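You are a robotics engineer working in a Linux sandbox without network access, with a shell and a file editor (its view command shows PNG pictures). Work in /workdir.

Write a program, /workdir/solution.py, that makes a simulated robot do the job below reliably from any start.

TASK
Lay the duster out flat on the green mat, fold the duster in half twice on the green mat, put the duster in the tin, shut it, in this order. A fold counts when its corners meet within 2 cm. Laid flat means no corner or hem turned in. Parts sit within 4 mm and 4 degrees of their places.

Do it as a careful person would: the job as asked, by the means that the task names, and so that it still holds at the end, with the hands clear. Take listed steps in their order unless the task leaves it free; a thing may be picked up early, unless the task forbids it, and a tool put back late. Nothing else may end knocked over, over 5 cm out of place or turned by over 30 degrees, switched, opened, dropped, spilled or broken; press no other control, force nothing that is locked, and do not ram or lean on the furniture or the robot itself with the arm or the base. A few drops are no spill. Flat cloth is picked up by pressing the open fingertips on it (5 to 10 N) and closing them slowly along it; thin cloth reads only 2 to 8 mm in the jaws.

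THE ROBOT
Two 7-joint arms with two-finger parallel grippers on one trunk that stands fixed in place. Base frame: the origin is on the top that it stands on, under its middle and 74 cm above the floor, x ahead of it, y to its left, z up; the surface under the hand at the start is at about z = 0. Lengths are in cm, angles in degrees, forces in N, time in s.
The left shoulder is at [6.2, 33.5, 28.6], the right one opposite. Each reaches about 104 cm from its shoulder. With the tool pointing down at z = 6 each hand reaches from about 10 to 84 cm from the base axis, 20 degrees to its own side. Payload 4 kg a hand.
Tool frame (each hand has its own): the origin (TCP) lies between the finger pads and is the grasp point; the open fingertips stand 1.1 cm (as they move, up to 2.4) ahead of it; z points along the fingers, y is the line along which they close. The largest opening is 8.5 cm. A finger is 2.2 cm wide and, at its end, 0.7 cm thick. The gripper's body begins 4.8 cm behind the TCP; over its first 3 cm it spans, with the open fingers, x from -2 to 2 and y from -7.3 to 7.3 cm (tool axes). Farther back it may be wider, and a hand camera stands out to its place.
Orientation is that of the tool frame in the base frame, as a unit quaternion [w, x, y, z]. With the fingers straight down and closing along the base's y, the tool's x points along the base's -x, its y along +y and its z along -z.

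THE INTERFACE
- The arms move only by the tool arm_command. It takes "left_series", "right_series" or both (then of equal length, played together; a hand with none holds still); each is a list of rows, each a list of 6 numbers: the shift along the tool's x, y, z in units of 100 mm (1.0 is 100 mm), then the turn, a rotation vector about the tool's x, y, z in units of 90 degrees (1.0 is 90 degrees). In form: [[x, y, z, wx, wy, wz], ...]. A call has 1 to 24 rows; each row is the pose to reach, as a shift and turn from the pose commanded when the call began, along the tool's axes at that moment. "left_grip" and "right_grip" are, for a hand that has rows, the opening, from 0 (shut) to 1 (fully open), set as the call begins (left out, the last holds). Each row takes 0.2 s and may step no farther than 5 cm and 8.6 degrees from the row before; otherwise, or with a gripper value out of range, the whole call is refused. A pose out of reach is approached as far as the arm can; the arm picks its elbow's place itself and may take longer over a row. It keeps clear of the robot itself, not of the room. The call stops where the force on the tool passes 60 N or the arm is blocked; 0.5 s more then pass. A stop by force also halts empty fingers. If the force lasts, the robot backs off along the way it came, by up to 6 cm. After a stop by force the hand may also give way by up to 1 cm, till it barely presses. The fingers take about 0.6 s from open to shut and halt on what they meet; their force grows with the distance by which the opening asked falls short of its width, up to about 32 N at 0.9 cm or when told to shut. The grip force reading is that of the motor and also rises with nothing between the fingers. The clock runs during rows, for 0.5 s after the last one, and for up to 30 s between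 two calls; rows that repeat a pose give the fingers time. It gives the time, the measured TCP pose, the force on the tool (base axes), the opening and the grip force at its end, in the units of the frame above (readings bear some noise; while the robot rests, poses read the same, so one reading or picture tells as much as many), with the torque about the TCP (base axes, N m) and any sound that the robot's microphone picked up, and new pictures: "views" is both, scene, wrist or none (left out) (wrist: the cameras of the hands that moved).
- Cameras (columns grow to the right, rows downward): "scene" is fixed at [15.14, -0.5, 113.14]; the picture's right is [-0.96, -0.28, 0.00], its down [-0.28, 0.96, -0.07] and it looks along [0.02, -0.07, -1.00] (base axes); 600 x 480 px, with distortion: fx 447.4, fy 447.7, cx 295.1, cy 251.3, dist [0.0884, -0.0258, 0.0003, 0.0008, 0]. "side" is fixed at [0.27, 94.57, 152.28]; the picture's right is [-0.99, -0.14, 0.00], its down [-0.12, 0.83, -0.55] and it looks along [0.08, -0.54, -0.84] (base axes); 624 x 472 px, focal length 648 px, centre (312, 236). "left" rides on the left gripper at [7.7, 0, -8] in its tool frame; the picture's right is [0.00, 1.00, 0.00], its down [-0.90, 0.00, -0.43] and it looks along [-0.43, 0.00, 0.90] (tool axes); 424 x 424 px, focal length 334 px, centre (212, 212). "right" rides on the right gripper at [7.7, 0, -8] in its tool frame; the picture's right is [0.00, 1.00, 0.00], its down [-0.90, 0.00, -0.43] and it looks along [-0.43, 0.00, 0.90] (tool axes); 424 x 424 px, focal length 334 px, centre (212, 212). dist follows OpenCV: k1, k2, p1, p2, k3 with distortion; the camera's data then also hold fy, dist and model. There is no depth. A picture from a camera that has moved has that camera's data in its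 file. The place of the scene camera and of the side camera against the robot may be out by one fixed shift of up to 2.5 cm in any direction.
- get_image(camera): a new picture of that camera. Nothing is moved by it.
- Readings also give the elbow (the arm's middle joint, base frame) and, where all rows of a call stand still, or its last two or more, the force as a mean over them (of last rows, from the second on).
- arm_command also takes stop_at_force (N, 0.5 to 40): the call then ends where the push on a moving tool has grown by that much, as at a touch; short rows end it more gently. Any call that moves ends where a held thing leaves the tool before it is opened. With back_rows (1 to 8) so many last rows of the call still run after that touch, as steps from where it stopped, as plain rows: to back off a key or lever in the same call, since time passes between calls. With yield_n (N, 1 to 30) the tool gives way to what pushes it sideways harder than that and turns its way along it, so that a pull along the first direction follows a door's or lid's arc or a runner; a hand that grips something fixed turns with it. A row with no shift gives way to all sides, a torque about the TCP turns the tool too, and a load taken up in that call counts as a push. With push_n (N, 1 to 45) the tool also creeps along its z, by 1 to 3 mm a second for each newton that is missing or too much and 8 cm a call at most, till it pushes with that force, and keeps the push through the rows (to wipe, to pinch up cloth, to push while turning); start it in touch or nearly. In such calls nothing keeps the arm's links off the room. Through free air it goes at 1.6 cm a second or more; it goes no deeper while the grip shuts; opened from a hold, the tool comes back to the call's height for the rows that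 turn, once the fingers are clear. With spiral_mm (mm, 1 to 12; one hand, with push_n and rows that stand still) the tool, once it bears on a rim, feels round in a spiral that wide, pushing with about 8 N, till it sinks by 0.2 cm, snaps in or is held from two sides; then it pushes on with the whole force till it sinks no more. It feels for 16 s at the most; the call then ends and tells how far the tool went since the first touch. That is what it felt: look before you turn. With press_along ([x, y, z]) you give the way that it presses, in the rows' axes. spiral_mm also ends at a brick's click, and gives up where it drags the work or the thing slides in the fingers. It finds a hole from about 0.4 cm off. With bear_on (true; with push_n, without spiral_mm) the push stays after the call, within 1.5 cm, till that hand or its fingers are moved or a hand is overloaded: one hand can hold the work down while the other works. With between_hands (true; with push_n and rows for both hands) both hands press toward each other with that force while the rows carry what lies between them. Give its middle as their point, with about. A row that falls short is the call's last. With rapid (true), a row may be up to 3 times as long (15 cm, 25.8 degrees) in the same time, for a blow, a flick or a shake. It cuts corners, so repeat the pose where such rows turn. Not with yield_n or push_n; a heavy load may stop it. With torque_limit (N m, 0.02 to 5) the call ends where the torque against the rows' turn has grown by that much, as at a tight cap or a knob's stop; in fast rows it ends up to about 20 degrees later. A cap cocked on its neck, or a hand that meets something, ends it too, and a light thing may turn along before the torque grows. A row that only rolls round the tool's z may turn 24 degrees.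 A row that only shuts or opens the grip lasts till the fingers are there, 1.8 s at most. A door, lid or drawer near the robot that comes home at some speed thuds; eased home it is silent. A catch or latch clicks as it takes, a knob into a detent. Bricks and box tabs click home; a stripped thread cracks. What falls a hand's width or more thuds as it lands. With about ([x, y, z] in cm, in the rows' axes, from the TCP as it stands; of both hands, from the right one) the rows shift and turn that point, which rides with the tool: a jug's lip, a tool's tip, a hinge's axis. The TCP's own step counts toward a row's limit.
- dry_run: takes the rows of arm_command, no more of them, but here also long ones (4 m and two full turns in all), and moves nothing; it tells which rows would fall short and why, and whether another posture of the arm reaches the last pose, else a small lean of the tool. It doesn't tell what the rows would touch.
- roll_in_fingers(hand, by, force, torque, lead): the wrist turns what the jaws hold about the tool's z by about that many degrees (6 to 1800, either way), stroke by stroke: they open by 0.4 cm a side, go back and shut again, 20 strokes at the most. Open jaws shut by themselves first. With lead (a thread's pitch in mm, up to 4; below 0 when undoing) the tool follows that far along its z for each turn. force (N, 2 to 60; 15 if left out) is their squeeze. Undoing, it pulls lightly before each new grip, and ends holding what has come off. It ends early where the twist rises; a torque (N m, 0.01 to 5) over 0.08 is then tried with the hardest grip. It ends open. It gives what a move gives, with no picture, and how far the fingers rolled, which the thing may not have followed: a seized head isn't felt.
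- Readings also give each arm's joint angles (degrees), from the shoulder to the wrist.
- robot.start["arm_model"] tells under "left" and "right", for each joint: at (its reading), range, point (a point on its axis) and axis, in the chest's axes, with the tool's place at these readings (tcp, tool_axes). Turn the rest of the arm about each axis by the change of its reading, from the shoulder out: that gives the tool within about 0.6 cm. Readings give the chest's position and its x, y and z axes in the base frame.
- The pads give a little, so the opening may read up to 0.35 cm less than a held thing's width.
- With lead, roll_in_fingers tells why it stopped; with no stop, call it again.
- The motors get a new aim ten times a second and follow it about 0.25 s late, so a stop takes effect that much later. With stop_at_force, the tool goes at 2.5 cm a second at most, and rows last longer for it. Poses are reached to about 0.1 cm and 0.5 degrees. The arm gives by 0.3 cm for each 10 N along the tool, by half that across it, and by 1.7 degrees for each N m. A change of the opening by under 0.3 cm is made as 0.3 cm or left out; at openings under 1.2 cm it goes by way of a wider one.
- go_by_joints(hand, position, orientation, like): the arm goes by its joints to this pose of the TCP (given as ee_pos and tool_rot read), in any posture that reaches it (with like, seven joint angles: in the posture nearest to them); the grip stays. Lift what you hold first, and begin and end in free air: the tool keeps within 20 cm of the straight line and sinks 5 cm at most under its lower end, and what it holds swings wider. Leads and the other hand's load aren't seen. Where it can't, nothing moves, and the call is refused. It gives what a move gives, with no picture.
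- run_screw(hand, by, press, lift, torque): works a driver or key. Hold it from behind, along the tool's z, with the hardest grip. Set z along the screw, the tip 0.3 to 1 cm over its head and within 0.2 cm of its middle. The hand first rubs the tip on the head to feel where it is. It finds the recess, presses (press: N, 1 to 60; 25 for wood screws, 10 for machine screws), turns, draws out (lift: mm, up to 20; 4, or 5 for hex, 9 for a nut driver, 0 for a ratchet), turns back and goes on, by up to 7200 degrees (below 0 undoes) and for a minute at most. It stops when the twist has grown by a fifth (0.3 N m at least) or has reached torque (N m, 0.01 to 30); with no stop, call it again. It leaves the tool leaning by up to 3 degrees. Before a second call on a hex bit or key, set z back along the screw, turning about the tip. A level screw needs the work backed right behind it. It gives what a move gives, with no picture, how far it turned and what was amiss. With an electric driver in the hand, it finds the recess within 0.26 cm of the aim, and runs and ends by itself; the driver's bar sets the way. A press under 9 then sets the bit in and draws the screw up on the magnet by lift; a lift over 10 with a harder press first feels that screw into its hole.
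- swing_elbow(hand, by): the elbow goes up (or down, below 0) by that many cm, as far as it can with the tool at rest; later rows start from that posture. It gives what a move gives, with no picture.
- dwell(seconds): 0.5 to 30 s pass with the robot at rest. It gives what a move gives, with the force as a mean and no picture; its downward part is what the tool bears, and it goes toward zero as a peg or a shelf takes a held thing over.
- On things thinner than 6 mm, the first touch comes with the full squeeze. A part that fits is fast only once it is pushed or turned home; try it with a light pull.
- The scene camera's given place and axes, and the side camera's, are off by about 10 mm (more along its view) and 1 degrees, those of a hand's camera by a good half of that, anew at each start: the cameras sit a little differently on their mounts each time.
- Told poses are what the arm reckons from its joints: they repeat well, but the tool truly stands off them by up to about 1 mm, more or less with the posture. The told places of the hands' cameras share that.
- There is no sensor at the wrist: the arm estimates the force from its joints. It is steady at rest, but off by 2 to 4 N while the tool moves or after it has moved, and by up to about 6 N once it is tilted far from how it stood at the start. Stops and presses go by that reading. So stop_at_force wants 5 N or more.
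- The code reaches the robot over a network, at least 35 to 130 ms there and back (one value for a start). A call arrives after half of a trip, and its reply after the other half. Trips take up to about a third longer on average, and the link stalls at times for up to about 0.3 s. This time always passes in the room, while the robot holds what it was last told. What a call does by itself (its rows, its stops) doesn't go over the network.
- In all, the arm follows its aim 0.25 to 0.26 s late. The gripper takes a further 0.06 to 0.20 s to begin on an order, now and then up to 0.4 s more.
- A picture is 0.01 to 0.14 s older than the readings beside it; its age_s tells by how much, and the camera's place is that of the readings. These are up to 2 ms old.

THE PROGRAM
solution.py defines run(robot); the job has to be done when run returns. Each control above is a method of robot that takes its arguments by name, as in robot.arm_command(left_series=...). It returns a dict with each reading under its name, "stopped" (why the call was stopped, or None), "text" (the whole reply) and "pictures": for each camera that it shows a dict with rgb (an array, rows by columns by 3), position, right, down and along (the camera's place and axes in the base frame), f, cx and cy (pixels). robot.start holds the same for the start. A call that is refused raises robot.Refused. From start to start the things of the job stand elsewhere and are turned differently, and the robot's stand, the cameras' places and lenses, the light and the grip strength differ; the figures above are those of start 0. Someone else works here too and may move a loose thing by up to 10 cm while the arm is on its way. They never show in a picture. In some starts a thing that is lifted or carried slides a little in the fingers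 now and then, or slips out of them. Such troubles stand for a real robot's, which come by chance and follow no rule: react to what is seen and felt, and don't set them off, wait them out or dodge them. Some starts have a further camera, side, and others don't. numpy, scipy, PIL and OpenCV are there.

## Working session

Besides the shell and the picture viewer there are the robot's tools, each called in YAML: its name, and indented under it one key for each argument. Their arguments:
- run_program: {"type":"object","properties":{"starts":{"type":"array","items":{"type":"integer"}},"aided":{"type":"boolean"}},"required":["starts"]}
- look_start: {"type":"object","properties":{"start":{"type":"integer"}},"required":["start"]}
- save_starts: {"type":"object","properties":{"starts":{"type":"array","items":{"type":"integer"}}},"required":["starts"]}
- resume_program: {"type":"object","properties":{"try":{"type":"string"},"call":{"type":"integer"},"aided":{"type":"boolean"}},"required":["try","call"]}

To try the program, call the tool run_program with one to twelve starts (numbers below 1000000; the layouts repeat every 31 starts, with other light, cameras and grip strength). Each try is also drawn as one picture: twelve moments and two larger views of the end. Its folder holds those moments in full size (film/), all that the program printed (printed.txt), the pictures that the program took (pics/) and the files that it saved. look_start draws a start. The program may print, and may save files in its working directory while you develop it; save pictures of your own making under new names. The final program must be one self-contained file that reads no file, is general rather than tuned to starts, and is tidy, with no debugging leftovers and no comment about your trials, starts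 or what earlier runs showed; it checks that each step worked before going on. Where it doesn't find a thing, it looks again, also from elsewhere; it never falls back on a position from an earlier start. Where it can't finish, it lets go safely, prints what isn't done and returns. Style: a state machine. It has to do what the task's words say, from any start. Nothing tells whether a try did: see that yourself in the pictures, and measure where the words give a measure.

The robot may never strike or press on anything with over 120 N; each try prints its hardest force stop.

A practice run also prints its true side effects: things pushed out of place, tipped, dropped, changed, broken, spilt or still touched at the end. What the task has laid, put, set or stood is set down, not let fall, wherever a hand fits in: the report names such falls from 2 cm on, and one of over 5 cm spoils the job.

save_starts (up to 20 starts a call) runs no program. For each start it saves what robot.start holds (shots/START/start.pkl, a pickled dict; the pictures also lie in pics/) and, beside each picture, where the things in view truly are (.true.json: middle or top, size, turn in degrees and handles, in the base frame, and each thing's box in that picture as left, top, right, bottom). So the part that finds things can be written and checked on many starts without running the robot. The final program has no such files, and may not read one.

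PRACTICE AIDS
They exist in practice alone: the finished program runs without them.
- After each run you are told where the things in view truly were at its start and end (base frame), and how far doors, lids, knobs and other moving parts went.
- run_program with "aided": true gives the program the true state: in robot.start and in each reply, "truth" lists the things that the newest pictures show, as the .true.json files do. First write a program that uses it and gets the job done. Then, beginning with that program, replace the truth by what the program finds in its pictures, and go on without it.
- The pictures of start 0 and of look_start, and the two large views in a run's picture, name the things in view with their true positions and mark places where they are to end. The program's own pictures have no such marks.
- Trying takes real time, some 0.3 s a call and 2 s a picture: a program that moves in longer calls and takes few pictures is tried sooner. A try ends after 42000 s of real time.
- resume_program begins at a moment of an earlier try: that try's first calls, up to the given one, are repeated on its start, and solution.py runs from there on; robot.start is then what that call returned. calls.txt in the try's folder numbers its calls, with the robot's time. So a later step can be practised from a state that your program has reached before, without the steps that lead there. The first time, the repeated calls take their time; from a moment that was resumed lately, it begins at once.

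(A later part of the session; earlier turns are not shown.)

```bash
cd /workdir; cat dev/hands.py dev/fold.py
```

```text
# ---------------------------------------------------------------- taking hold of cloth

# How far in from the edge the fingers stand, their opening and push, by how much the ridge that they gather is
# turned from the inward direction, and how far along that ridge they are set off. Two fingers on the cloth gather
# its top layer alone; to gather all, one stands on the mat beside it, lower by the layers' thickness.
Pinch = namedtuple("Pinch", "depth opening push askew aside layers", defaults=[0, 0.0, 0.0])
ON_TOP = Pinch(3.0, 3.6, 7.5)
AT_HEM = Pinch(2.0, 3.6, 7.5)
AT_CORNER = Pinch(1.7, 4.0, 7.0, 45, 3.7)
AT_CREASE = Pinch(1.1, 3.6, 7.5, 90, 0.0, 0.25)
AT_PACKET = Pinch(1.7, 5.2, 10.0, 90, 0.0, 0.6)
PRESSING = Pinch(4.0, 0.6, 5.0)
LEANS = np.array([pose((0, 0), 0, 0, lean, toward) for lean in (12, 26) for toward in range(0, 360, 45)] + [0 * UP])
# The hand that takes an edge by its faces: how far it reaches in, its opening, its tilt about the edge, its lean along
# it, and its roll while it goes in under the raised corner.
SCOOP_DEPTH, SCOOP_OPENING, SCOOP_TILT, SCOOP_LEAN, SCOOP_ROLL = 3.0, 7.0, -45.0, 15.0, 35.0
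SCOOP_ENTRY = 4.8
# The hand that raises the corner: distance from the edge and from the crease, height, and lean away from the other.
RAISE_PATH = ((2.2, 2.6, 2.5, 8), (2.7, 2.8, 4.7, 17), (3.5, 3.3, 7.0, 23))
LOWER_PATH = ((3.1, 2.5, 5.2, 23), (2.4, 1.8, 2.6, 23))


def edge_on(place, z, inward, opening, tilt, roll=0.0):
    """The pose of the right hand, tilted about an edge, that has its outer fingertip at a place and height."""
    along, way = np.r_[unit(inward - 90), 0], np.r_[unit(inward), 0]
    turns = Rot.from_rotvec([-tilt * along, SCOOP_LEAN * way, roll * UP[:3]], degrees=True)
    side, across, body = (turns[0] * turns[1] * turns[2]).apply([along, way, UP[:3]])
    drawn_back = FINGER_LINK - np.sqrt(FINGER_LINK**2 - max(opening / 2 - FINGER, 0)**2)
    middle = np.r_[place, z] + opening / 2 * across - drawn_back * body
    p = pose(middle, middle[2], 0, np.degrees(np.arccos(body[2])), heading(body))
    p[3] = heading(lean_matrix(p[None])[0].T @ side)
    return unwound("right", p)


class Hands:
    """The ways in which a hand takes, carries and lets go of cloth."""

    def __init__(self, arms, eyes, scene):
        self.arms, self.eyes, self.scene = arms, eyes, scene
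        self.wary = True

    def options(self, hand, tip, pinch, later=()):
        """Poses with both fingertips level for a pinch at a tip, the best first, and their costs.

        later holds the (place, turn) pairs that the hand is to go on to.
        """
        axis = tip.inward + pinch.askew
        spot = tip.place + pinch.depth * unit(tip.inward) + pinch.aside * unit(axis)
        twists = (0, -10, 10) if pinch.aside else (0, -12, 12, -24, 24)
        side, twist, lean = np.array(list(product((0, 180), twists, range(-22, 33, 6)))).T
        heights = 0.3 + self.scene.support(spot) + 1.1 * np.sin(np.radians(abs(lean)))
        poses = unwound(hand, [pose(spot, z, axis + s + t, l, axis + t) for z, s, t, l in zip(heights, side, twist, lean)])
        room = np.minimum(room_for(hand, poses, self.arms.boxes), room_for(hand, poses + 9 * UP, self.arms.boxes) + 1)
        cost = (twist / 24)**2 + (lean / 14)**2 + (pinch.aside > 0) * (np.minimum(lean, 0) / 6)**2
        cost = cost + 2 * np.maximum(1.5 - room, 0)**2
        for (xy, turn), yaw in product(later, np.unique(poses[:, 3])):
            ends = pose(xy, 2.5, yaw + turn) + LEANS
            cramped = max(2 - room_for(hand, ends, self.arms.boxes).max(), 0)
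            cost[poses[:, 3] == yaw] += (roll_excess(hand, xy, yaw + turn) / 8)**2 + cramped**2 / 2
        return poses[cost.argsort()], np.sort(cost)

    def nearer_hand(self, tip, pinch, later, rather):
        """The hand that can best work alone at a tip, its pose there and the cost of that."""
        best = {hand: [column[0] for column in self.options(hand, tip, pinch, later)] for hand in HANDS}
        hand = min(HANDS, key=lambda h: best[h][1] + 2 * (h != rather))
        return hand, *best[hand]

    def hover(self, hand, p, opening):
        """Takes the hand over pose p, with its camera nearly above the fingertips' place, and looks."""
        over = np.array([p + pose(-back * unit(p[3]), 11, 0) for back in (5, 2.5, 0)])
        room = room_for(hand, over, self.arms.boxes, self.arms.balls(OTHER[hand]))
        self.arms.travel(hand, over[np.minimum(room, 1.5).argmax()], grip={hand: opening})
        return Outline([self.eyes.snap(hand, close=True)], p[:2], 9)

    def compare(self, close, outline):
        """Gives a step up if the duster has been moved since it was planned, but not twice running."""
        self.wary = not (self.wary and close.differs(outline))
        if not self.wary:
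            raise Trouble("the duster is not where it was")

    def take(self, hand, p, tip, pinch, outline):
        """Looks again at a tip of the outline and pinches the cloth there."""
        for attempt in range(3):
            close = self.hover(hand, p, pinch.opening)
            again = close.tip_near(tip.place, 2.5) if tip.quality > 0 else None
            if again is not None:
                p = p + pose(again.place - tip.place, 0, 0)
                tip = again
            elif attempt == 0 and not self.arms.holds(OTHER[hand]):
                self.compare(close, outline)
            if self.arms.pinch(hand, p + pose(0.3 * attempt * unit(tip.inward), 0, 0), pinch.opening, pinch.push + attempt):
                return
            self.back_off(hand, p, tip.inward, pinch.opening)
        raise Trouble("the duster does not come into the fingers")

    def take_layers(self, hand, inside, inward, pinch, outline):
        """Pinches all layers at a fold, which lies straight outward from a place inside the outline."""
        def upon(seen):
            tilt = np.degrees(pinch.layers / (pinch.opening + FINGER))
            spot = seen.rim_toward(inside, inward + 180) + pinch.depth * unit(inward)
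            return unwound(hand, pose(spot, 0.5, inward - 90, tilt, inward + 180))

        p = upon(outline)
        for attempt in range(4):
            close = self.hover(hand, p, pinch.opening)
            if attempt == 0:
                self.compare(close, outline)
            p = upon(close) if close.area > 20 else p
            if self.arms.pinch(hand, p, pinch.opening, pinch.push, inward) and self.arms.width(hand) > pinch.layers - 0.2:
                return
            self.back_off(hand, p, inward, pinch.opening)
            pinch = pinch._replace(depth=pinch.depth + 0.3, opening=pinch.opening + 0.6)
        raise Trouble("the duster does not come into the fingers")

    def back_off(self, hand, p, inward, opening):
        """Lets go after a pinch at pose p, stroking outward what it has pushed in."""
        self.arms.hold([hand], 2, grip={hand: opening})
        self.arms.move({hand: [p + UP, p + pose(-2 * unit(inward), 1, 0), p + 6 * UP]}, step=1.5)

    def scoop(self, outline, shape, aside):
        """Takes all layers at a shape's near edge by their faces, so far aside of its crease; gives the edge's place.

        The left hand raises the crease's corner. The right goes in beneath it and slides along under the edge.
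        """
        def reaching(aside, depth, z=1.3, opening=SCOOP_OPENING, tilt=SCOOP_TILT, roll=0):
            return edge_on(corner + depth * way + aside * side, z, shape.yaw, opening, tilt, roll)

        def raising(path):
            return [np.r_[corner + depth * way + aside * side, z, yaw, lean * (way - side)] for depth, aside, z, lean in path]

        def close(*widths):
            for width in widths:
                arms.play({"right": np.tile(reaching(aside, SCOOP_DEPTH, opening=max(width, 0.3)), (3, 1))}, grip={"right": width})

        arms, (way, side) = self.arms, shape.axes()
        edge = outline.rim_toward(shape.at(0, aside - FOLDED / 2), shape.yaw + 180)
        corner, entry = edge - aside * side, [(-13, 9, -12), (-4, 2.5, -38), (-1.5, 1.3, SCOOP_TILT), (SCOOP_DEPTH, 1.3, SCOOP_TILT)]
        entry = [reaching(SCOOP_ENTRY, depth, z, tilt=tilt, roll=SCOOP_ROLL) for depth, z, tilt in entry]
        arms.travel("right", entry[0], grip={"right": SCOOP_OPENING})
        self.take_layers("left", corner + 2 * way + 6 * side, shape.yaw + 90, AT_CREASE, outline)
        yaw = arms.where("left")[3]
        self.make_sure(arms.move({"left": raising(RAISE_PATH)}, step=1.0, turn=4), "left")
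        under = (arms.move({"right": entry[1:3]}, step=2.0, stop_at_force=15)
                 and arms.move({"right": entry[3]}, step=1.0, stop_at_force=15))
        slide = [reaching((aside + SCOOP_ENTRY) / 2, SCOOP_DEPTH, roll=SCOOP_ROLL / 2), reaching(aside, SCOOP_DEPTH)]
        arms.move({"left": raising(LOWER_PATH), "right": slide if under else entry[0]}, step=0.8, turn=4)
        if under:
            close(4.5, 2.5)
        arms.hold(["left"], 2, grip={"left": 2.4})
        arms.move({"left": raising([(3.4, 0.8, 4.6, 23), (7.5, -1, 12, 20)])})
        if under:
            close(1.2, 0)
        self.scene.park("left")
        if not arms.holds("right") or arms.width("right") < 0.15:
            if under:
                close(2.5)
                arms.move({"right": [reaching(aside, depth, z, 2.5, tilt) for depth, z, tilt in ((-1, 1.5, -42), (-3, 5, -30), (-3, 11, 0))]}, step=1.2)
            raise Trouble("the duster's edge does not come between the fingers")
        return edge

    def make_sure(self, arrived, *hands):
        """Makes sure that hands which carry the duster have arrived and still hold it."""
        if not all(self.arms.holds(hand) for hand in hands):
            raise Trouble("the duster slipped out of the fingers")
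        if not arrived:
            raise Trouble("the hands were stopped on their way")

    def carry(self, routes, step=2.5, **options):
        self.make_sure(self.arms.glide(routes, fixed_end=False, step=step, **options), *routes)

    def lift(self, *hands):
        self.arms.glide({hand: self.arms.where(hand) + 10 * UP for hand in hands}, fixed_end=False)


class Pair:
    """Both hands holding the duster, on a line that runs from the right hand to the left."""

    def __init__(self, hands, tips, pinches, later):
        """Plans the grips; later holds, by hand, the (place, turn) pairs that it is to go on to."""
        self.hands, self.arms, self.tips, self.pinches = hands, hands.arms, tips, pinches
        self.along = nearest(heading(tips["left"].place - tips["right"].place), 45)
        (lefts, left_cost), (rights, right_cost) = (hands.options(h, tips[h], pinches[h], later[h]) for h in HANDS)
        i, k, apart = np.indices((10, 10, 3)).reshape(3, -1) * [[1], [1], [12]]
        leaning = rights[k] + np.outer(apart, pose((0, 0), 0, 0, 1, self.along + 180))
        gaps = [ball_gap(arm_balls("left", lefts[i] + z * UP), arm_balls("right", leaning)) for z in (0, 9)]
        cramped = np.maximum(1.5 - np.min(gaps + [room_for("right", leaning, self.arms.boxes) + 1], axis=0), 0)
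        cost = left_cost[i] + right_cost[k] + 2 * cramped**2 + (apart / 16)**2
        best = cost.argmin()
        self.cost, self.apart, self.poses = cost[best], apart[best], {"left": lefts[i[best]], "right": rights[k[best]]}

    def take(self, outline):
        arms = self.arms
        self.hands.scene.park("left")
        self.hands.take("right", self.poses["right"], self.tips["right"], self.pinches["right"], outline)
        self.hands.carry({"right": arms.where("right") + pose((0, 0), 0.4, 0, self.apart, self.along + 180)})
        self.hands.take("left", self.poses["left"], self.tips["left"], self.pinches["left"], outline)
        left, right = (arms.where(hand) for hand in HANDS)
        self.middle, self.span = (left + right)[:2] / 2, dist(left[:2], right[:2])
        self.along = nearest(heading((left - right)[:2]), self.along)
        self.yaws = {"left": left[3] - self.along, "right": right[3] - self.along}
        self.apart = np.clip(1.5 * (20 - self.span), 0, 16)

    def routes(self, stops):
        """Poses for stops of (middle, height, heading of the line, lean to its left)."""
        return {hand: [pose(middle + side * self.span / 2 * unit(along), z, along + self.yaws[hand], lean, along + 90)
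                       + pose((0, 0), 0, 0, side * self.apart, along) for middle, z, along, lean in stops]
                for hand, side in (("left", 1), ("right", -1))}

    def go(self, stops, **options):
        self.hands.carry(self.routes(stops), **options)
        self.middle, _, self.along, _ = stops[-1]

    def stretch(self, most):
        """Draws the hands apart till the cloth between them is taut."""
        goal = self.arms.where("left") + pose((most - self.span) * unit(self.along), 0, 0)
        self.arms.move({"left": goal}, step=0.35, stop_at_force=5)
        self.span = dist(*(self.arms.where(hand)[:2] for hand in HANDS))
        self.apart = np.clip(1.5 * (20 - self.span), 0, 16)

    def release(self, ahead=0.0):
        """Opens the fingers a little, strokes the freed edge down to the line's left and lifts the hands."""
        self.arms.hold(HANDS, 3, grip=dict.fromkeys(HANDS, 2.3))
        if ahead:
            way = unit(self.along + 90)
            self.arms.glide({hand: [self.arms.where(hand) * (1 - UP) + pose(d * way, z, 0) for d, z in ((1.5, 1.0), (ahead, 0.7))]
                             for hand in HANDS}, fixed_end=False, step=1.2)
        self.hands.lift(*HANDS)


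# ---------------------------------------------------------------- folding

# Distance before the end, height and lean of the hands while they lay the hanging halves down.
DRAPE_PATH = ((19.7, 15, 15), (18.4, 12.9, 15), (14.4, 11.7, 15), (10, 9.4, 17), (5, 5.3, 21), (0, 1.0, 25))
# Where the hands end that, against the mat's middle.
DRAPE_END = np.array([15.0, -1.9])
# Share of the way, height as a share of it, and tilt of the hand that takes one end of the strip over to the other.
FLIP_PATH = ((0.03, 0.12, -39), (0.18, 0.3, -25), (0.5, 0.41, -5), (0.75, 0.35, 8), (0.95, 0.2, 12), (1, 0.05, 13))
# Distance, height and tilt of the open hand that then strokes the end down and leaves.
FLIP_STROKE = ((-0.5, 2.0, 8), (1.0, 1.7, 2), (3.8, 1.5, 0), (3.8, 5, 0), (0, 12, 0))
# How far from the crease that hand holds the end, and how far short of the other end it lets go.
FLIP_ASIDE, FLIP_SHORT = 10.0, 3.6


def fold_sheet(hands, outline, tips):
    """Lifts the duster along its middle line, turns it by a quarter and lays the hanging halves down together."""
    mat = hands.scene.mat
    corners = np.array([tip.place for tip in tips])
    near, *_, far = sorted((corners + np.roll(corners, 1, 0)) / 2, key=lambda middle: middle @ unit(mat.yaw))
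    along = heading(far - near)
    near, far = (outline.rim_toward((near + far) / 2, along + turn) for turn in (180, 0))
    later = {hand: [(mat.at(*DRAPE_END + [0, side * SIDE / 2]), mat.yaw + 90 - along)] for hand, side in zip(HANDS, (1, -1))}
    pair = Pair(hands, {"right": Tip(near, along, 0), "left": Tip(far, along + 180, 0)}, dict.fromkeys(HANDS, AT_HEM), later)
    pair.take(outline)
    pair.go([(pair.middle, 15, pair.along, 0), (mat.at(*DRAPE_END - [9, 0]), 15, mat.yaw + 50, -5)])
    pair.go([(mat.at(*DRAPE_END - [before, 0]), z, mat.yaw + 90, -lean) for before, z, lean in DRAPE_PATH], step=2.0)
    pair.release()
    hands.scene.duster = mat.at(*DRAPE_END - [5, 0])


def straighten_strip(spreader, outline, strip):
    """Draws out the end of the strip's crease that falls shortest."""
    ends = [(outline.farthest(strip.yaw + turn).place, strip.at(*strip.size * [side, -1] / 2), strip.yaw + turn + 180)
            for side, turn in ((1, -45), (-1, -135))]
    place, corner, inward = max(ends, key=lambda end: dist(*end[:2]))
    spreader.tug(outline, Tip(place, inward, 0), corner - place, curl=0.5)


def fold_strip(hands, outline, strip):
    """Takes the right end of the once folded duster over onto its left end."""
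    arms, way = hands.arms, strip.yaw
    near = hands.scoop(outline, strip, FLIP_ASIDE)
    start, end = near + SCOOP_DEPTH * unit(way), outline.rim_toward(near + FOLDED * unit(way), way) - FLIP_SHORT * unit(way)
    route = [edge_on(start + share * (end - start), 1.1 + z * dist(start, end), way, 0.3, tilt) for share, z, tilt in FLIP_PATH]
    hands.make_sure(arms.move({"right": route}, step=1.5, turn=5), "right")
    arms.hold(["right"], 3, grip={"right": 3.4})
    arms.move({"right": [edge_on(end + d * unit(way), z, way, 3.4, tilt) for d, z, tilt in FLIP_STROKE]}, step=1.2)
    hands.scene.duster = strip.centre + SIDE / 4 * unit(way)
```

```bash
cd /workdir; cat dev/core.py dev/arms.py
```

```text
from collections import namedtuple
from itertools import product

import cv2
import numpy as np
from scipy.ndimage import gaussian_filter1d, maximum_filter1d
from scipy.optimize import least_squares, minimize
from scipy.spatial.transform import Rotation as Rot

# ---------------------------------------------------------------- geometry

HANDS = ("left", "right")
OTHER = {"left": "right", "right": "left"}
SHOULDER = {"left": np.array([6.0, 33.0, 28.6]), "right": np.array([6.0, -33.0, 28.6])}
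UPPER_ARM, FOREARM, WRIST_TO_TCP = 42.1, 31.5, 31.0
TCP_TO_TIP = 2.3
FULL_OPENING, FINGER, FINGER_LINK = 8.5, 0.7, 5.7
SAFE_GAP = 2.5
UP = np.array([0, 0, 1.0, 0, 0, 0])

# Balls that enclose the hand: x, y, z in the tool frame, and radius.
HAND_BALLS = np.array([
    [0, 1.8, 0.6, 1.3], [0, -1.8, 0.6, 1.3], [0, 2.4, -2.2, 1.7], [0, -2.4, -2.2, 1.7],
    [0, 4.6, -6.3, 2.5], [0, -4.6, -6.3, 2.5], [0, 0, -6.3, 2.8], [0, 0, -11, 4.4], [-4.2, 0, -10.5, 2.6],
    [7.9, 0, -9.3, 2.2], [4.8, 2.6, -15, 2.7], [4.8, -2.6, -15, 2.7],
    [0, 0, -17.5, 4.3], [0, 0, -24, 4.3], [0, 0, -31, 5.5]])

# The robot's fixed parts as rods: one end, other end, radius.
FIXED_RODS = [((6, 33, 0), (6, 33, 16), 4.8), ((6, -33, 0), (6, -33, 16), 4.8),
              ((6, 33, 16), (6, 33, 29), 6.2), ((6, -33, 16), (6, -33, 29), 6.2),
              ((0, 0, -1), (0, 0, 0), 5.6), ((0, 0, 0), (0, 0, 9), 3.2), ((6.6, -2.2, 12), (6.6, 2.2, 12), 1.5),
              ((6.6, 2.2, 12), (-10, 2.2, 12), 1.5), ((6.6, -2.2, 12), (-10, -2.2, 12), 1.5),
              ((0, 0, 12), (-16, 0, 74), 2.8)]


def unit(deg):
    return np.array([np.cos(np.radians(deg)), np.sin(np.radians(deg))])


def heading(v):
    return np.degrees(np.arctan2(v[1], v[0]))


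def nearest(angle, to, period=360):
    return to + (angle - to + period / 2) % period - period / 2


def dist(a, b):
    return float(np.linalg.norm(np.asarray(a, float) - b))


def pose(xy, z, yaw, lean=0.0, toward=0.0):
    """Fingertip place, heading of the hand's camera side, and lean of the hand's body."""
    return np.r_[xy[0], xy[1], z, yaw, lean * unit(toward)]


def turned(p, xy, turn):
    """Pose p, taken level to another place and turned about the upright."""
    return pose(xy, p[2], p[3] + turn, np.hypot(*p[4:]), heading(p[4:]) + turn)


def lean_matrix(p):
    return Rot.from_rotvec(np.c_[-p[:, 5], p[:, 4], np.zeros(len(p))], degrees=True).as_matrix()


def frames(poses):
    """TCP places and tool rotations of poses."""
    p = np.atleast_2d(poses)
    turn = Rot.from_euler("z", p[:, 3:4], degrees=True).as_matrix() * [1, -1, -1]
    rot = lean_matrix(p) @ turn
    return p[:, :3] - TCP_TO_TIP * rot[:, :, 2], rot


def posture(hand, poses):
    """Elbow-up joint angles (degrees, signs of the left arm), elbows and wrists of poses."""
    tcp, rot = frames(poses)
    wrist = tcp - WRIST_TO_TCP * rot[:, :, 2]
    v = wrist - SHOULDER[hand]
    span = np.linalg.norm(v, axis=1)
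    swing = np.arctan2(v[:, 1], v[:, 0])
    bend = np.arccos(np.clip((span**2 - UPPER_ARM**2 - FOREARM**2) / (2 * UPPER_ARM * FOREARM), -1, 1))
    lift = np.arccos(v[:, 2] / span) - np.arctan2(FOREARM * np.sin(bend), UPPER_ARM + FOREARM * np.cos(bend))
    upper = Rot.from_euler("ZY", np.c_[swing, lift]).as_matrix()[:, :, 2]
    m = Rot.from_euler("ZY", np.c_[swing, lift + bend]).as_matrix().transpose(0, 2, 1) @ (rot * [-1, -1, 1])
    angles = np.c_[-swing, lift, 0 * lift, bend, np.arctan2(m[:, 1, 2], m[:, 0, 2]),
                   np.arccos(np.clip(m[:, 2, 2], -1, 1)), np.arctan2(m[:, 2, 1], -m[:, 2, 0])]
    angles = np.degrees(angles)
    angles[:, 6] = nearest(angles[:, 6], -angles[:, 0] - np.atleast_2d(poses)[:, 3])
    return angles, SHOULDER[hand] + UPPER_ARM * upper, wrist


def foresee(hand, angles, poses):
    """Joint angles and elbows along poses, each reached with the least motion of the joints, as the arm does it."""
    signs = [-1, 1, 1, 1, 1, 1, 1]
    q, course = np.radians(angles) * signs, []
    for wrist, goal in zip(posture(hand, poses)[2], frames(poses)[1] * [-1, -1, 1]):
        for _ in range(2):
            rot, axes = np.eye(3), []
            for k, angle in enumerate(q):
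                axes.append(rot[:, 2 - k % 2])
                rot = Rot.from_rotvec(angle * axes[-1]).as_matrix() @ rot
            elbow, fore = SHOULDER[hand] + UPPER_ARM * axes[2], FOREARM * axes[4]
            levers = [elbow + fore - SHOULDER[hand]] * 3 + [fore] + [0 * fore] * 3
            error = np.r_[wrist - elbow - fore, Rot.from_matrix(goal @ rot.T).as_rotvec()]
            q = q + np.linalg.pinv(np.c_[np.cross(axes, levers), axes].T) @ error
        course.append(np.r_[np.degrees(q) * signs, elbow])
    return np.hsplit(np.array(course), [7])


def unwound(hand, poses):
    """Poses with their yaw counted so that the last joint is within half a turn of its middle."""
    p = np.array(poses, float)
    p[..., 3] += 360 * np.round(posture(hand, p)[0][:, 6] / 360).reshape(p.shape[:-1])
    return p


def roll_excess(hand, xy, yaw):
    """By how much an upright hand's yaw has to change for its last joint to stay well within range."""
    roll = posture(hand, pose(xy, 10, yaw))[0][0, 6]
    return roll - np.clip(roll, -155, 155)


def joint_margin(hand, poses):
    """Degrees left to the nearest joint limit or awkward posture."""
    q = posture(hand, poses)[0]
    return np.min([141 - q[:, 3], q[:, 3] - 15, q[:, 5] - 8, 114 - q[:, 5],
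                   170 - abs(q[:, 6]), 110 - abs(q[:, 4])], axis=0)


def arm_balls(hand, poses, elbow=None):
    """Centres (pose, ball, xyz) and radii of balls round the hand, forearm and upper arm."""
    tcp, rot = frames(poses)
    _, guess, wrist = posture(hand, poses)
    elbow = guess if elbow is None else np.atleast_2d(elbow)
    parts = [tcp[:, None] + np.einsum("nij,bj->nbi", rot, HAND_BALLS[:, :3]),
             np.stack([wrist + (elbow - wrist) * t for t in (0.25, 0.5, 0.75, 1)], 1),
             np.stack([elbow + (SHOULDER[hand] - elbow) * t for t in (0.2, 0.4, 0.6)], 1)]
    return np.concatenate(parts, 1), np.r_[HAND_BALLS[:, 3], 4.5, 4.5, 5.5, 6.5, 6.0, 5.5, 5.5]


def rod_distance(points, a, b):
    a, ab = np.asarray(a, float), np.subtract(b, a)
    t = np.clip((points - a) @ ab / (ab @ ab), 0, 1)
    return np.linalg.norm(points - a - t[..., None] * ab, axis=-1)


def ball_gap(first, second):
    (a, ra), (b, rb) = first, second
    gaps = np.linalg.norm(a[:, :, None] - b[:, None], axis=-1) - ra[:, None] - rb
    return gaps.min(axis=(1, 2))


class Rect:
    """A rectangle that lies level, with the height of its top."""

    def __init__(self, centre, yaw, size, top=0.0):
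        self.centre, self.yaw, self.top = np.array(centre[:2], float), float(yaw), top
        self.size = np.broadcast_to(np.asarray(size, float), 2)

    def axes(self):
        return np.array([unit(self.yaw), unit(self.yaw + 90)])

    def at(self, u, v):
        return self.centre + np.array([u, v]) @ self.axes()

    def facing(self, yaw):
        """The same rectangle, with its first axis the one nearest to yaw."""
        quarters = round((nearest(self.yaw, yaw, 90) - self.yaw) / 90)
        return Rect(self.centre, self.yaw + 90 * quarters, np.roll(self.size, quarters), self.top)

    def corners(self):
        return np.array([self.at(*(self.size / 2 * s)) for s in ((1, 1), (-1, 1), (-1, -1), (1, -1))])

    def rim(self, count=3):
        """Points round the outline, so many to a side."""
        corners = self.corners()
        return np.vstack([np.linspace(a, b, count, endpoint=False) for a, b in zip(corners, np.roll(corners, -1, 0))])

    def outside(self, xy):
        """Signed distance of points from the outline, below zero inside."""
        d = abs((np.asarray(xy)[..., :2] - self.centre) @ self.axes().T) - self.size / 2
        return np.linalg.norm(np.maximum(d, 0), axis=-1) + np.minimum(d.max(axis=-1), 0)

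    def gap(self, points):
        return np.hypot(np.maximum(self.outside(points), 0), np.maximum(points[..., 2] - self.top, 0))


def clearance(hand, poses, boxes=()):
    """Smallest gap of the arm to the table, the robot's fixed parts, its own upper arm and boxes."""
    centres, radii = arm_balls(hand, poses)
    n = len(HAND_BALLS)
    gaps = [(centres[:, 2:, 2] - radii[2:]).min(1) + 1.0,
            ball_gap((centres[:, :n - 1], radii[:n - 1]), (centres[:, -3:], radii[-3:]))]
    gaps += [(rod_distance(centres[:, :-2], a, b) - r - radii[:-2]).min(1) for a, b, r in FIXED_RODS]
    gaps += [(box.gap(centres) - radii).min(1) for box in boxes]
    return np.min(gaps, axis=0)


def room_for(hand, poses, boxes, other=None):
    """Gap (cm) of poses to everything, the other arm's balls included; limits count as gaps."""
    gaps = [clearance(hand, poses, boxes), 1 + joint_margin(hand, poses) / 3,
            (56 - np.linalg.norm(np.atleast_2d(poses)[:, 4:], axis=1)) / 4]
    if other is not None:
        gaps.append(ball_gap(arm_balls(hand, poses), other))
    return np.min(gaps, axis=0)


SWERVES = np.array([(0, 0, 0, yaw, x, y) for yaw in range(-40, 41, 20) for x in range(-40, 41, 8)
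                    for y in range(-40, 41, 8) if np.hypot(x, y) <= 42], float)
SWERVE_COST = ((SWERVES / [1, 1, 1, 40, 24, 24])**2).sum(1)
SWERVE_STEP = (SWERVES[:, None, 3:] - SWERVES[:, 3:]) / [20, 8, 8]
SWERVE_STEP = np.where(abs(SWERVE_STEP).max(-1) > 1, np.inf, 0.4 * (SWERVE_STEP**2).sum(-1))


def swerve(hand, poses, boxes, other, fixed_end):
    """Leans and turns the hand along a fingertip path as little as keeps the arm clear."""
    cost, came_from = np.where(SWERVE_COST == 0, 0, np.inf), []
    for i in range(1, len(poses)):
        beside = other and (other[0][[min(i, len(other[0]) - 1)]], other[1])
        room = room_for(hand, poses[i] + SWERVES, boxes, beside)
        total = cost[:, None] + SWERVE_STEP
        came_from.append(total.argmin(0))
        cost = total.min(0) + SWERVE_COST + 3 * np.maximum(SAFE_GAP - room, 0)**2
    chosen = [SWERVE_COST.argmin() if fixed_end else cost.argmin()]
    for back in came_from[::-1]:
        chosen.append(back[chosen[-1]])
    offsets = SWERVES[chosen[::-1]]
    offsets[1:-1] = (offsets[:-2] + 2 * offsets[1:-1] + offsets[2:]) / 4
    return poses + offsets


# ---------------------------------------------------------------- arms

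MIRROR = {"left": np.ones(7), "right": np.array([-1, 1, -1, 1, -1, 1, -1])}
JOINT_LIMITS = np.array([175, 126, 175, 145, 175, 117, 175])
ELBOW_ROOM = 14.0
SWING_HEIGHT = 16.0


class Trouble(Exception):
    """A step did not go as planned."""


class Arms:
    """Moves both hands through poses given in the base frame."""

    def __init__(self, robot):
        self.robot, self.reading = robot, robot.start
        self.boxes, self.shut = [], dict.fromkeys(HANDS, False)

    def tcp(self, hand):
        w, x, y, z = self.reading[hand + "_tool_rot"]
        return np.array(self.reading[hand + "_ee_pos"], float), Rot.from_quat([x, y, z, w]).as_matrix()

    def width(self, hand):
        return self.reading[hand + "_grip_width"]

    def holds(self, hand):
        """Whether the fingers are shut on something."""
        return self.shut[hand] and self.width(hand) > 0.015

    def force(self, hand):
        return np.array(self.reading[hand + "_wrist_force"], float)

    def where(self, hand):
        """The hand's pose, with its yaw counted the way the last joint has turned."""
        place, rot = self.tcp(hand)
        p = pose(place + TCP_TO_TIP * rot[:, 2], place[2] + TCP_TO_TIP * rot[2, 2], 0,
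                 np.degrees(np.arccos(np.clip(-rot[2, 2], -1, 1))), heading(-rot[:, 2]))
        p[3] = heading((lean_matrix(p[None])[0].T @ rot)[:, 0])
        q = posture(hand, p)[0][0]
        turned = self.reading[hand + "_joint angles"][6] * MIRROR[hand][6]
        p[3] += 360 * np.round((q[6] - turned) / 360)
        return p

    def balls(self, hand):
        return arm_balls(hand, self.where(hand), self.reading[hand + "_elbow"])

    def trace(self, routes, step=3.5, turn=7.5):
        """Evenly spaced poses from where the hands are through their waypoints."""
        ways = {h: [self.where(h)] + list(np.atleast_2d(r)) for h, r in routes.items()}
        legs = max(map(len, ways.values()))
        ways = np.array([w + w[-1:] * (legs - len(w)) for w in ways.values()])
        rows = []
        for a, b in zip(ways.swapaxes(0, 1)[:-1], ways.swapaxes(0, 1)[1:]):
            lean = np.linalg.norm(np.vstack([a, b])[:, 4:], axis=1).max()
            spin = np.linalg.norm((b - a)[:, 3:], axis=1).max() * (1 + lean / 220)
            shift = np.linalg.norm((b - a)[:, :3], axis=1).max() + TCP_TO_TIP * np.radians(spin) / 2
            n = int(np.ceil(max(shift / step, spin / turn, 1)))
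            rows += [a + (b - a) * k / n for k in range(1, n + 1)]
        return dict(zip(routes, np.array(rows).swapaxes(0, 1)))

    def series(self, hand, poses):
        place, rot = self.tcp(hand)
        places, rots = frames(poses)
        turns = Rot.from_matrix(rot.T @ rots).as_rotvec(degrees=True)
        return np.c_[(places - place) @ rot / 10, turns / 90].tolist()

    def play(self, rows, grip=None, views="none", **options):
        """Runs rows of poses, in as many calls as they need; False if a call was stopped."""
        count = len(next(iter(rows.values())))
        self.shut.update({h: opening == 0 for h, opening in (grip or {}).items()})
        for part in np.array_split(np.arange(count), -(-count // 24)):
            call = {h + "_series": self.series(h, r[part]) for h, r in rows.items()}
            call.update({h + "_grip": opening / FULL_OPENING for h, opening in (grip or {}).items()})
            self.reading = self.robot.arm_command(views=views if part[-1] == count - 1 else "none", **call, **options)
            stopped = self.reading["stopped"] or ""
            self.shut.update({h: False for h in rows if "thing left the tool" in stopped and h + " hand" in stopped})
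            if stopped or "out of reach" in self.reading["text"]:
                return False
        return True

    def move(self, routes, step=3.5, turn=7.5, **options):
        return self.play(self.trace(routes, step, turn), **options)

    def hold(self, hands, rows, **options):
        return self.play({h: np.tile(self.where(h), (rows, 1)) for h in hands}, **options)

    def margin(self, rows):
        """Smallest gap (cm) along rows of poses; near joint limits count as small gaps."""
        balls = {h: arm_balls(h, rows[h]) if h in rows else self.balls(h) for h in HANDS}
        gaps = [ball_gap(balls["left"], balls["right"])]
        for hand, poses in rows.items():
            gaps += [clearance(hand, poses, self.boxes), 1 + joint_margin(hand, poses) / 3]
        return np.min(gaps, axis=0)

    def steer(self, routes, fixed_end=True, step=2.5):
        """Poses along the routes, with the hands leaned and turned where they lack room."""
        plain = {h: np.vstack([self.where(h), r]) for h, r in self.trace(routes, step, 7.5).items()}
        rows = dict(plain)
        for mind_other in (False, True):
            for hand in rows:
                other = arm_balls(OTHER[hand], rows[OTHER[hand]]) if OTHER[hand] in rows else self.balls(OTHER[hand])
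                if OTHER[hand] in rows and not mind_other:
                    other = None
                if room_for(hand, rows[hand], self.boxes, other)[2:].min(initial=np.inf) < SAFE_GAP - 0.7:
                    rows[hand] = swerve(hand, plain[hand], self.boxes, other, fixed_end)
        return {h: r[1:] for h, r in rows.items()}

    def set_posture(self, hand, p):
        """Takes the arm to pose p with its elbow straight up."""
        place, rot = frames(p)
        angles = posture(hand, p)[0][0] * MIRROR[hand]
        x, y, z, w = Rot.from_matrix(rot[0]).as_quat()
        self.reading = self.robot.go_by_joints(hand=hand, position=place[0].tolist(),
                                               orientation=[float(w), float(x), float(y), float(z)],
                                               like=angles.tolist())

    def touch(self, hand, p, force=5):
        """Lowers a hand toward pose p till it meets something; False if it meets nothing."""
        return not self.move({hand: p}, step=0.5, stop_at_force=force)

    def press(self, hand, poses, push, **options):
        """Runs rows of poses with the hand pushing straight down."""
        return self.play({hand: np.array(poses)}, push_n=float(np.clip(push, 2, 40)),
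                         press_along=(-self.tcp(hand)[1][2]).tolist(), **options)

    def bear_on(self, hand, p, opening, push):
        """Sets the fingertips on what lies at pose p; gives the force reading that stands for no push."""
        self.move({hand: [p + 4 * UP, p + UP]}, step=2.5, grip={hand: opening})
        zero = np.clip(self.force(hand)[2], -1, 4)
        self.touch(hand, p - 1.6 * UP)
        self.press(hand, [self.where(hand)] * 2, zero + push)
        return zero

    def pinch(self, hand, p, opening, push, inward=None):
        """Presses the open fingertips down at pose p and closes them along what they stand on.

        If inward is given, the finger on that side pins all layers and the other pushes their edges up to it.
        """
        def close(width, force, shift):
            self.press(hand, [self.where(hand) + pose(shift, 0, 0)] * 3, zero + force, grip={hand: width})

        zero, across, stages = self.bear_on(hand, p, opening, push), np.zeros(2), 1
        if inward is not None:
            across, stages = unit(inward), round((opening - 1.4) / 0.7)
        for width in np.linspace(opening, 1.4, stages + 1)[1:]:
            close(width, push, across * (opening - 1.4) / stages / 2)
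        close(0.5, 4, 0.3 * across)
        close(0, 3, 0.15 * unit(p[3]))
        self.hold([hand], 1)
        self.move({hand: self.where(hand) + 0.6 * UP})
        return self.holds(hand)

    def glide(self, routes, fixed_end=True, step=3.5, **options):
        """Moves along routes with the hands leaned as they need; a way without room is refused."""
        rows = self.trace(self.steer(routes, fixed_end, step), 4.4, 7.9)
        if self.margin(rows)[2:].min(initial=np.inf) < -1.0:
            raise Trouble("there is no room for the arms")
        return self.play(rows, **options)

    def strain(self, hand, poses):
        """Whether the elbow would come near a wall along poses, and whether it would stray from being straight up."""
        angles, elbows = foresee(hand, self.reading[hand + "_joint angles"] * MIRROR[hand], poses)
        _, lift, roll, *_ = angles[-1]
        return (min(box.gap(elbows).min() for box in self.boxes) < ELBOW_ROOM,
                abs(roll) > np.clip(25 + 1.5 * lift, 25, 70) or (abs(angles) > JOINT_LIMITS - 2).any())

    def swing(self, hand, goal, **options):
        """Takes an empty hand to a pose by the arm's joints, which sets the elbow straight again."""
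        start = self.where(hand)
        if start[2] < SWING_HEIGHT - 1:
            self.glide({hand: start + UP * (SWING_HEIGHT - start[2])}, fixed_end=False)
        try:
            self.set_posture(hand, goal + UP * max(SWING_HEIGHT - goal[2], 0))
        except self.robot.Refused:
            return False
        return self.glide({hand: goal}, **options)

    def way(self, hand, goal, height=11.0):
        """Rows from a hand to a pose, over what stands on the table and round the robot."""
        start = self.where(hand)
        near = dist(start[:2], goal[:2]) < 7
        rise, drop = (p + UP * max(0 if near else height - p[2], 0) for p in (start, goal))
        middle, best = (rise + drop) / 2, None
        for x, y, z in ((0, 0, 0), (10, 0, 6), (20, 0, 8), (10, -12, 6), (10, 12, 6), (0, 0, 16)):
            route = [rise, middle + [x, y, z, 0, 0, 0], drop, goal]
            route = [b for a, b in zip([start] + route, route) if dist(a, b) > 0.01] or [goal]
            rows = self.trace(self.steer({hand: route}, step=4.0), 4.4, 7.9)
            gaps = self.margin(rows)
            merit = gaps[1:].min(initial=SAFE_GAP) - min(gaps[0], gaps[-1], SAFE_GAP)
            if best is None or merit > best[0]:
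                best = merit, rows if gaps[1:].min(initial=SAFE_GAP) > -1.0 else None
            if merit > -1.2:
                break
        return best[1]

    def travel(self, hand, goal, **options):
        """Takes an empty hand to a pose."""
        rows = self.way(hand, goal)
        if rows and not any(self.strain(hand, rows[hand])) and self.play(rows, **options):
            return
        if not self.swing(hand, goal, **options):
            rows = self.way(hand, goal)
            if not rows or self.strain(hand, rows[hand])[0] or not self.play(rows, **options):
                raise Trouble(f"the {hand} hand does not get through")
```

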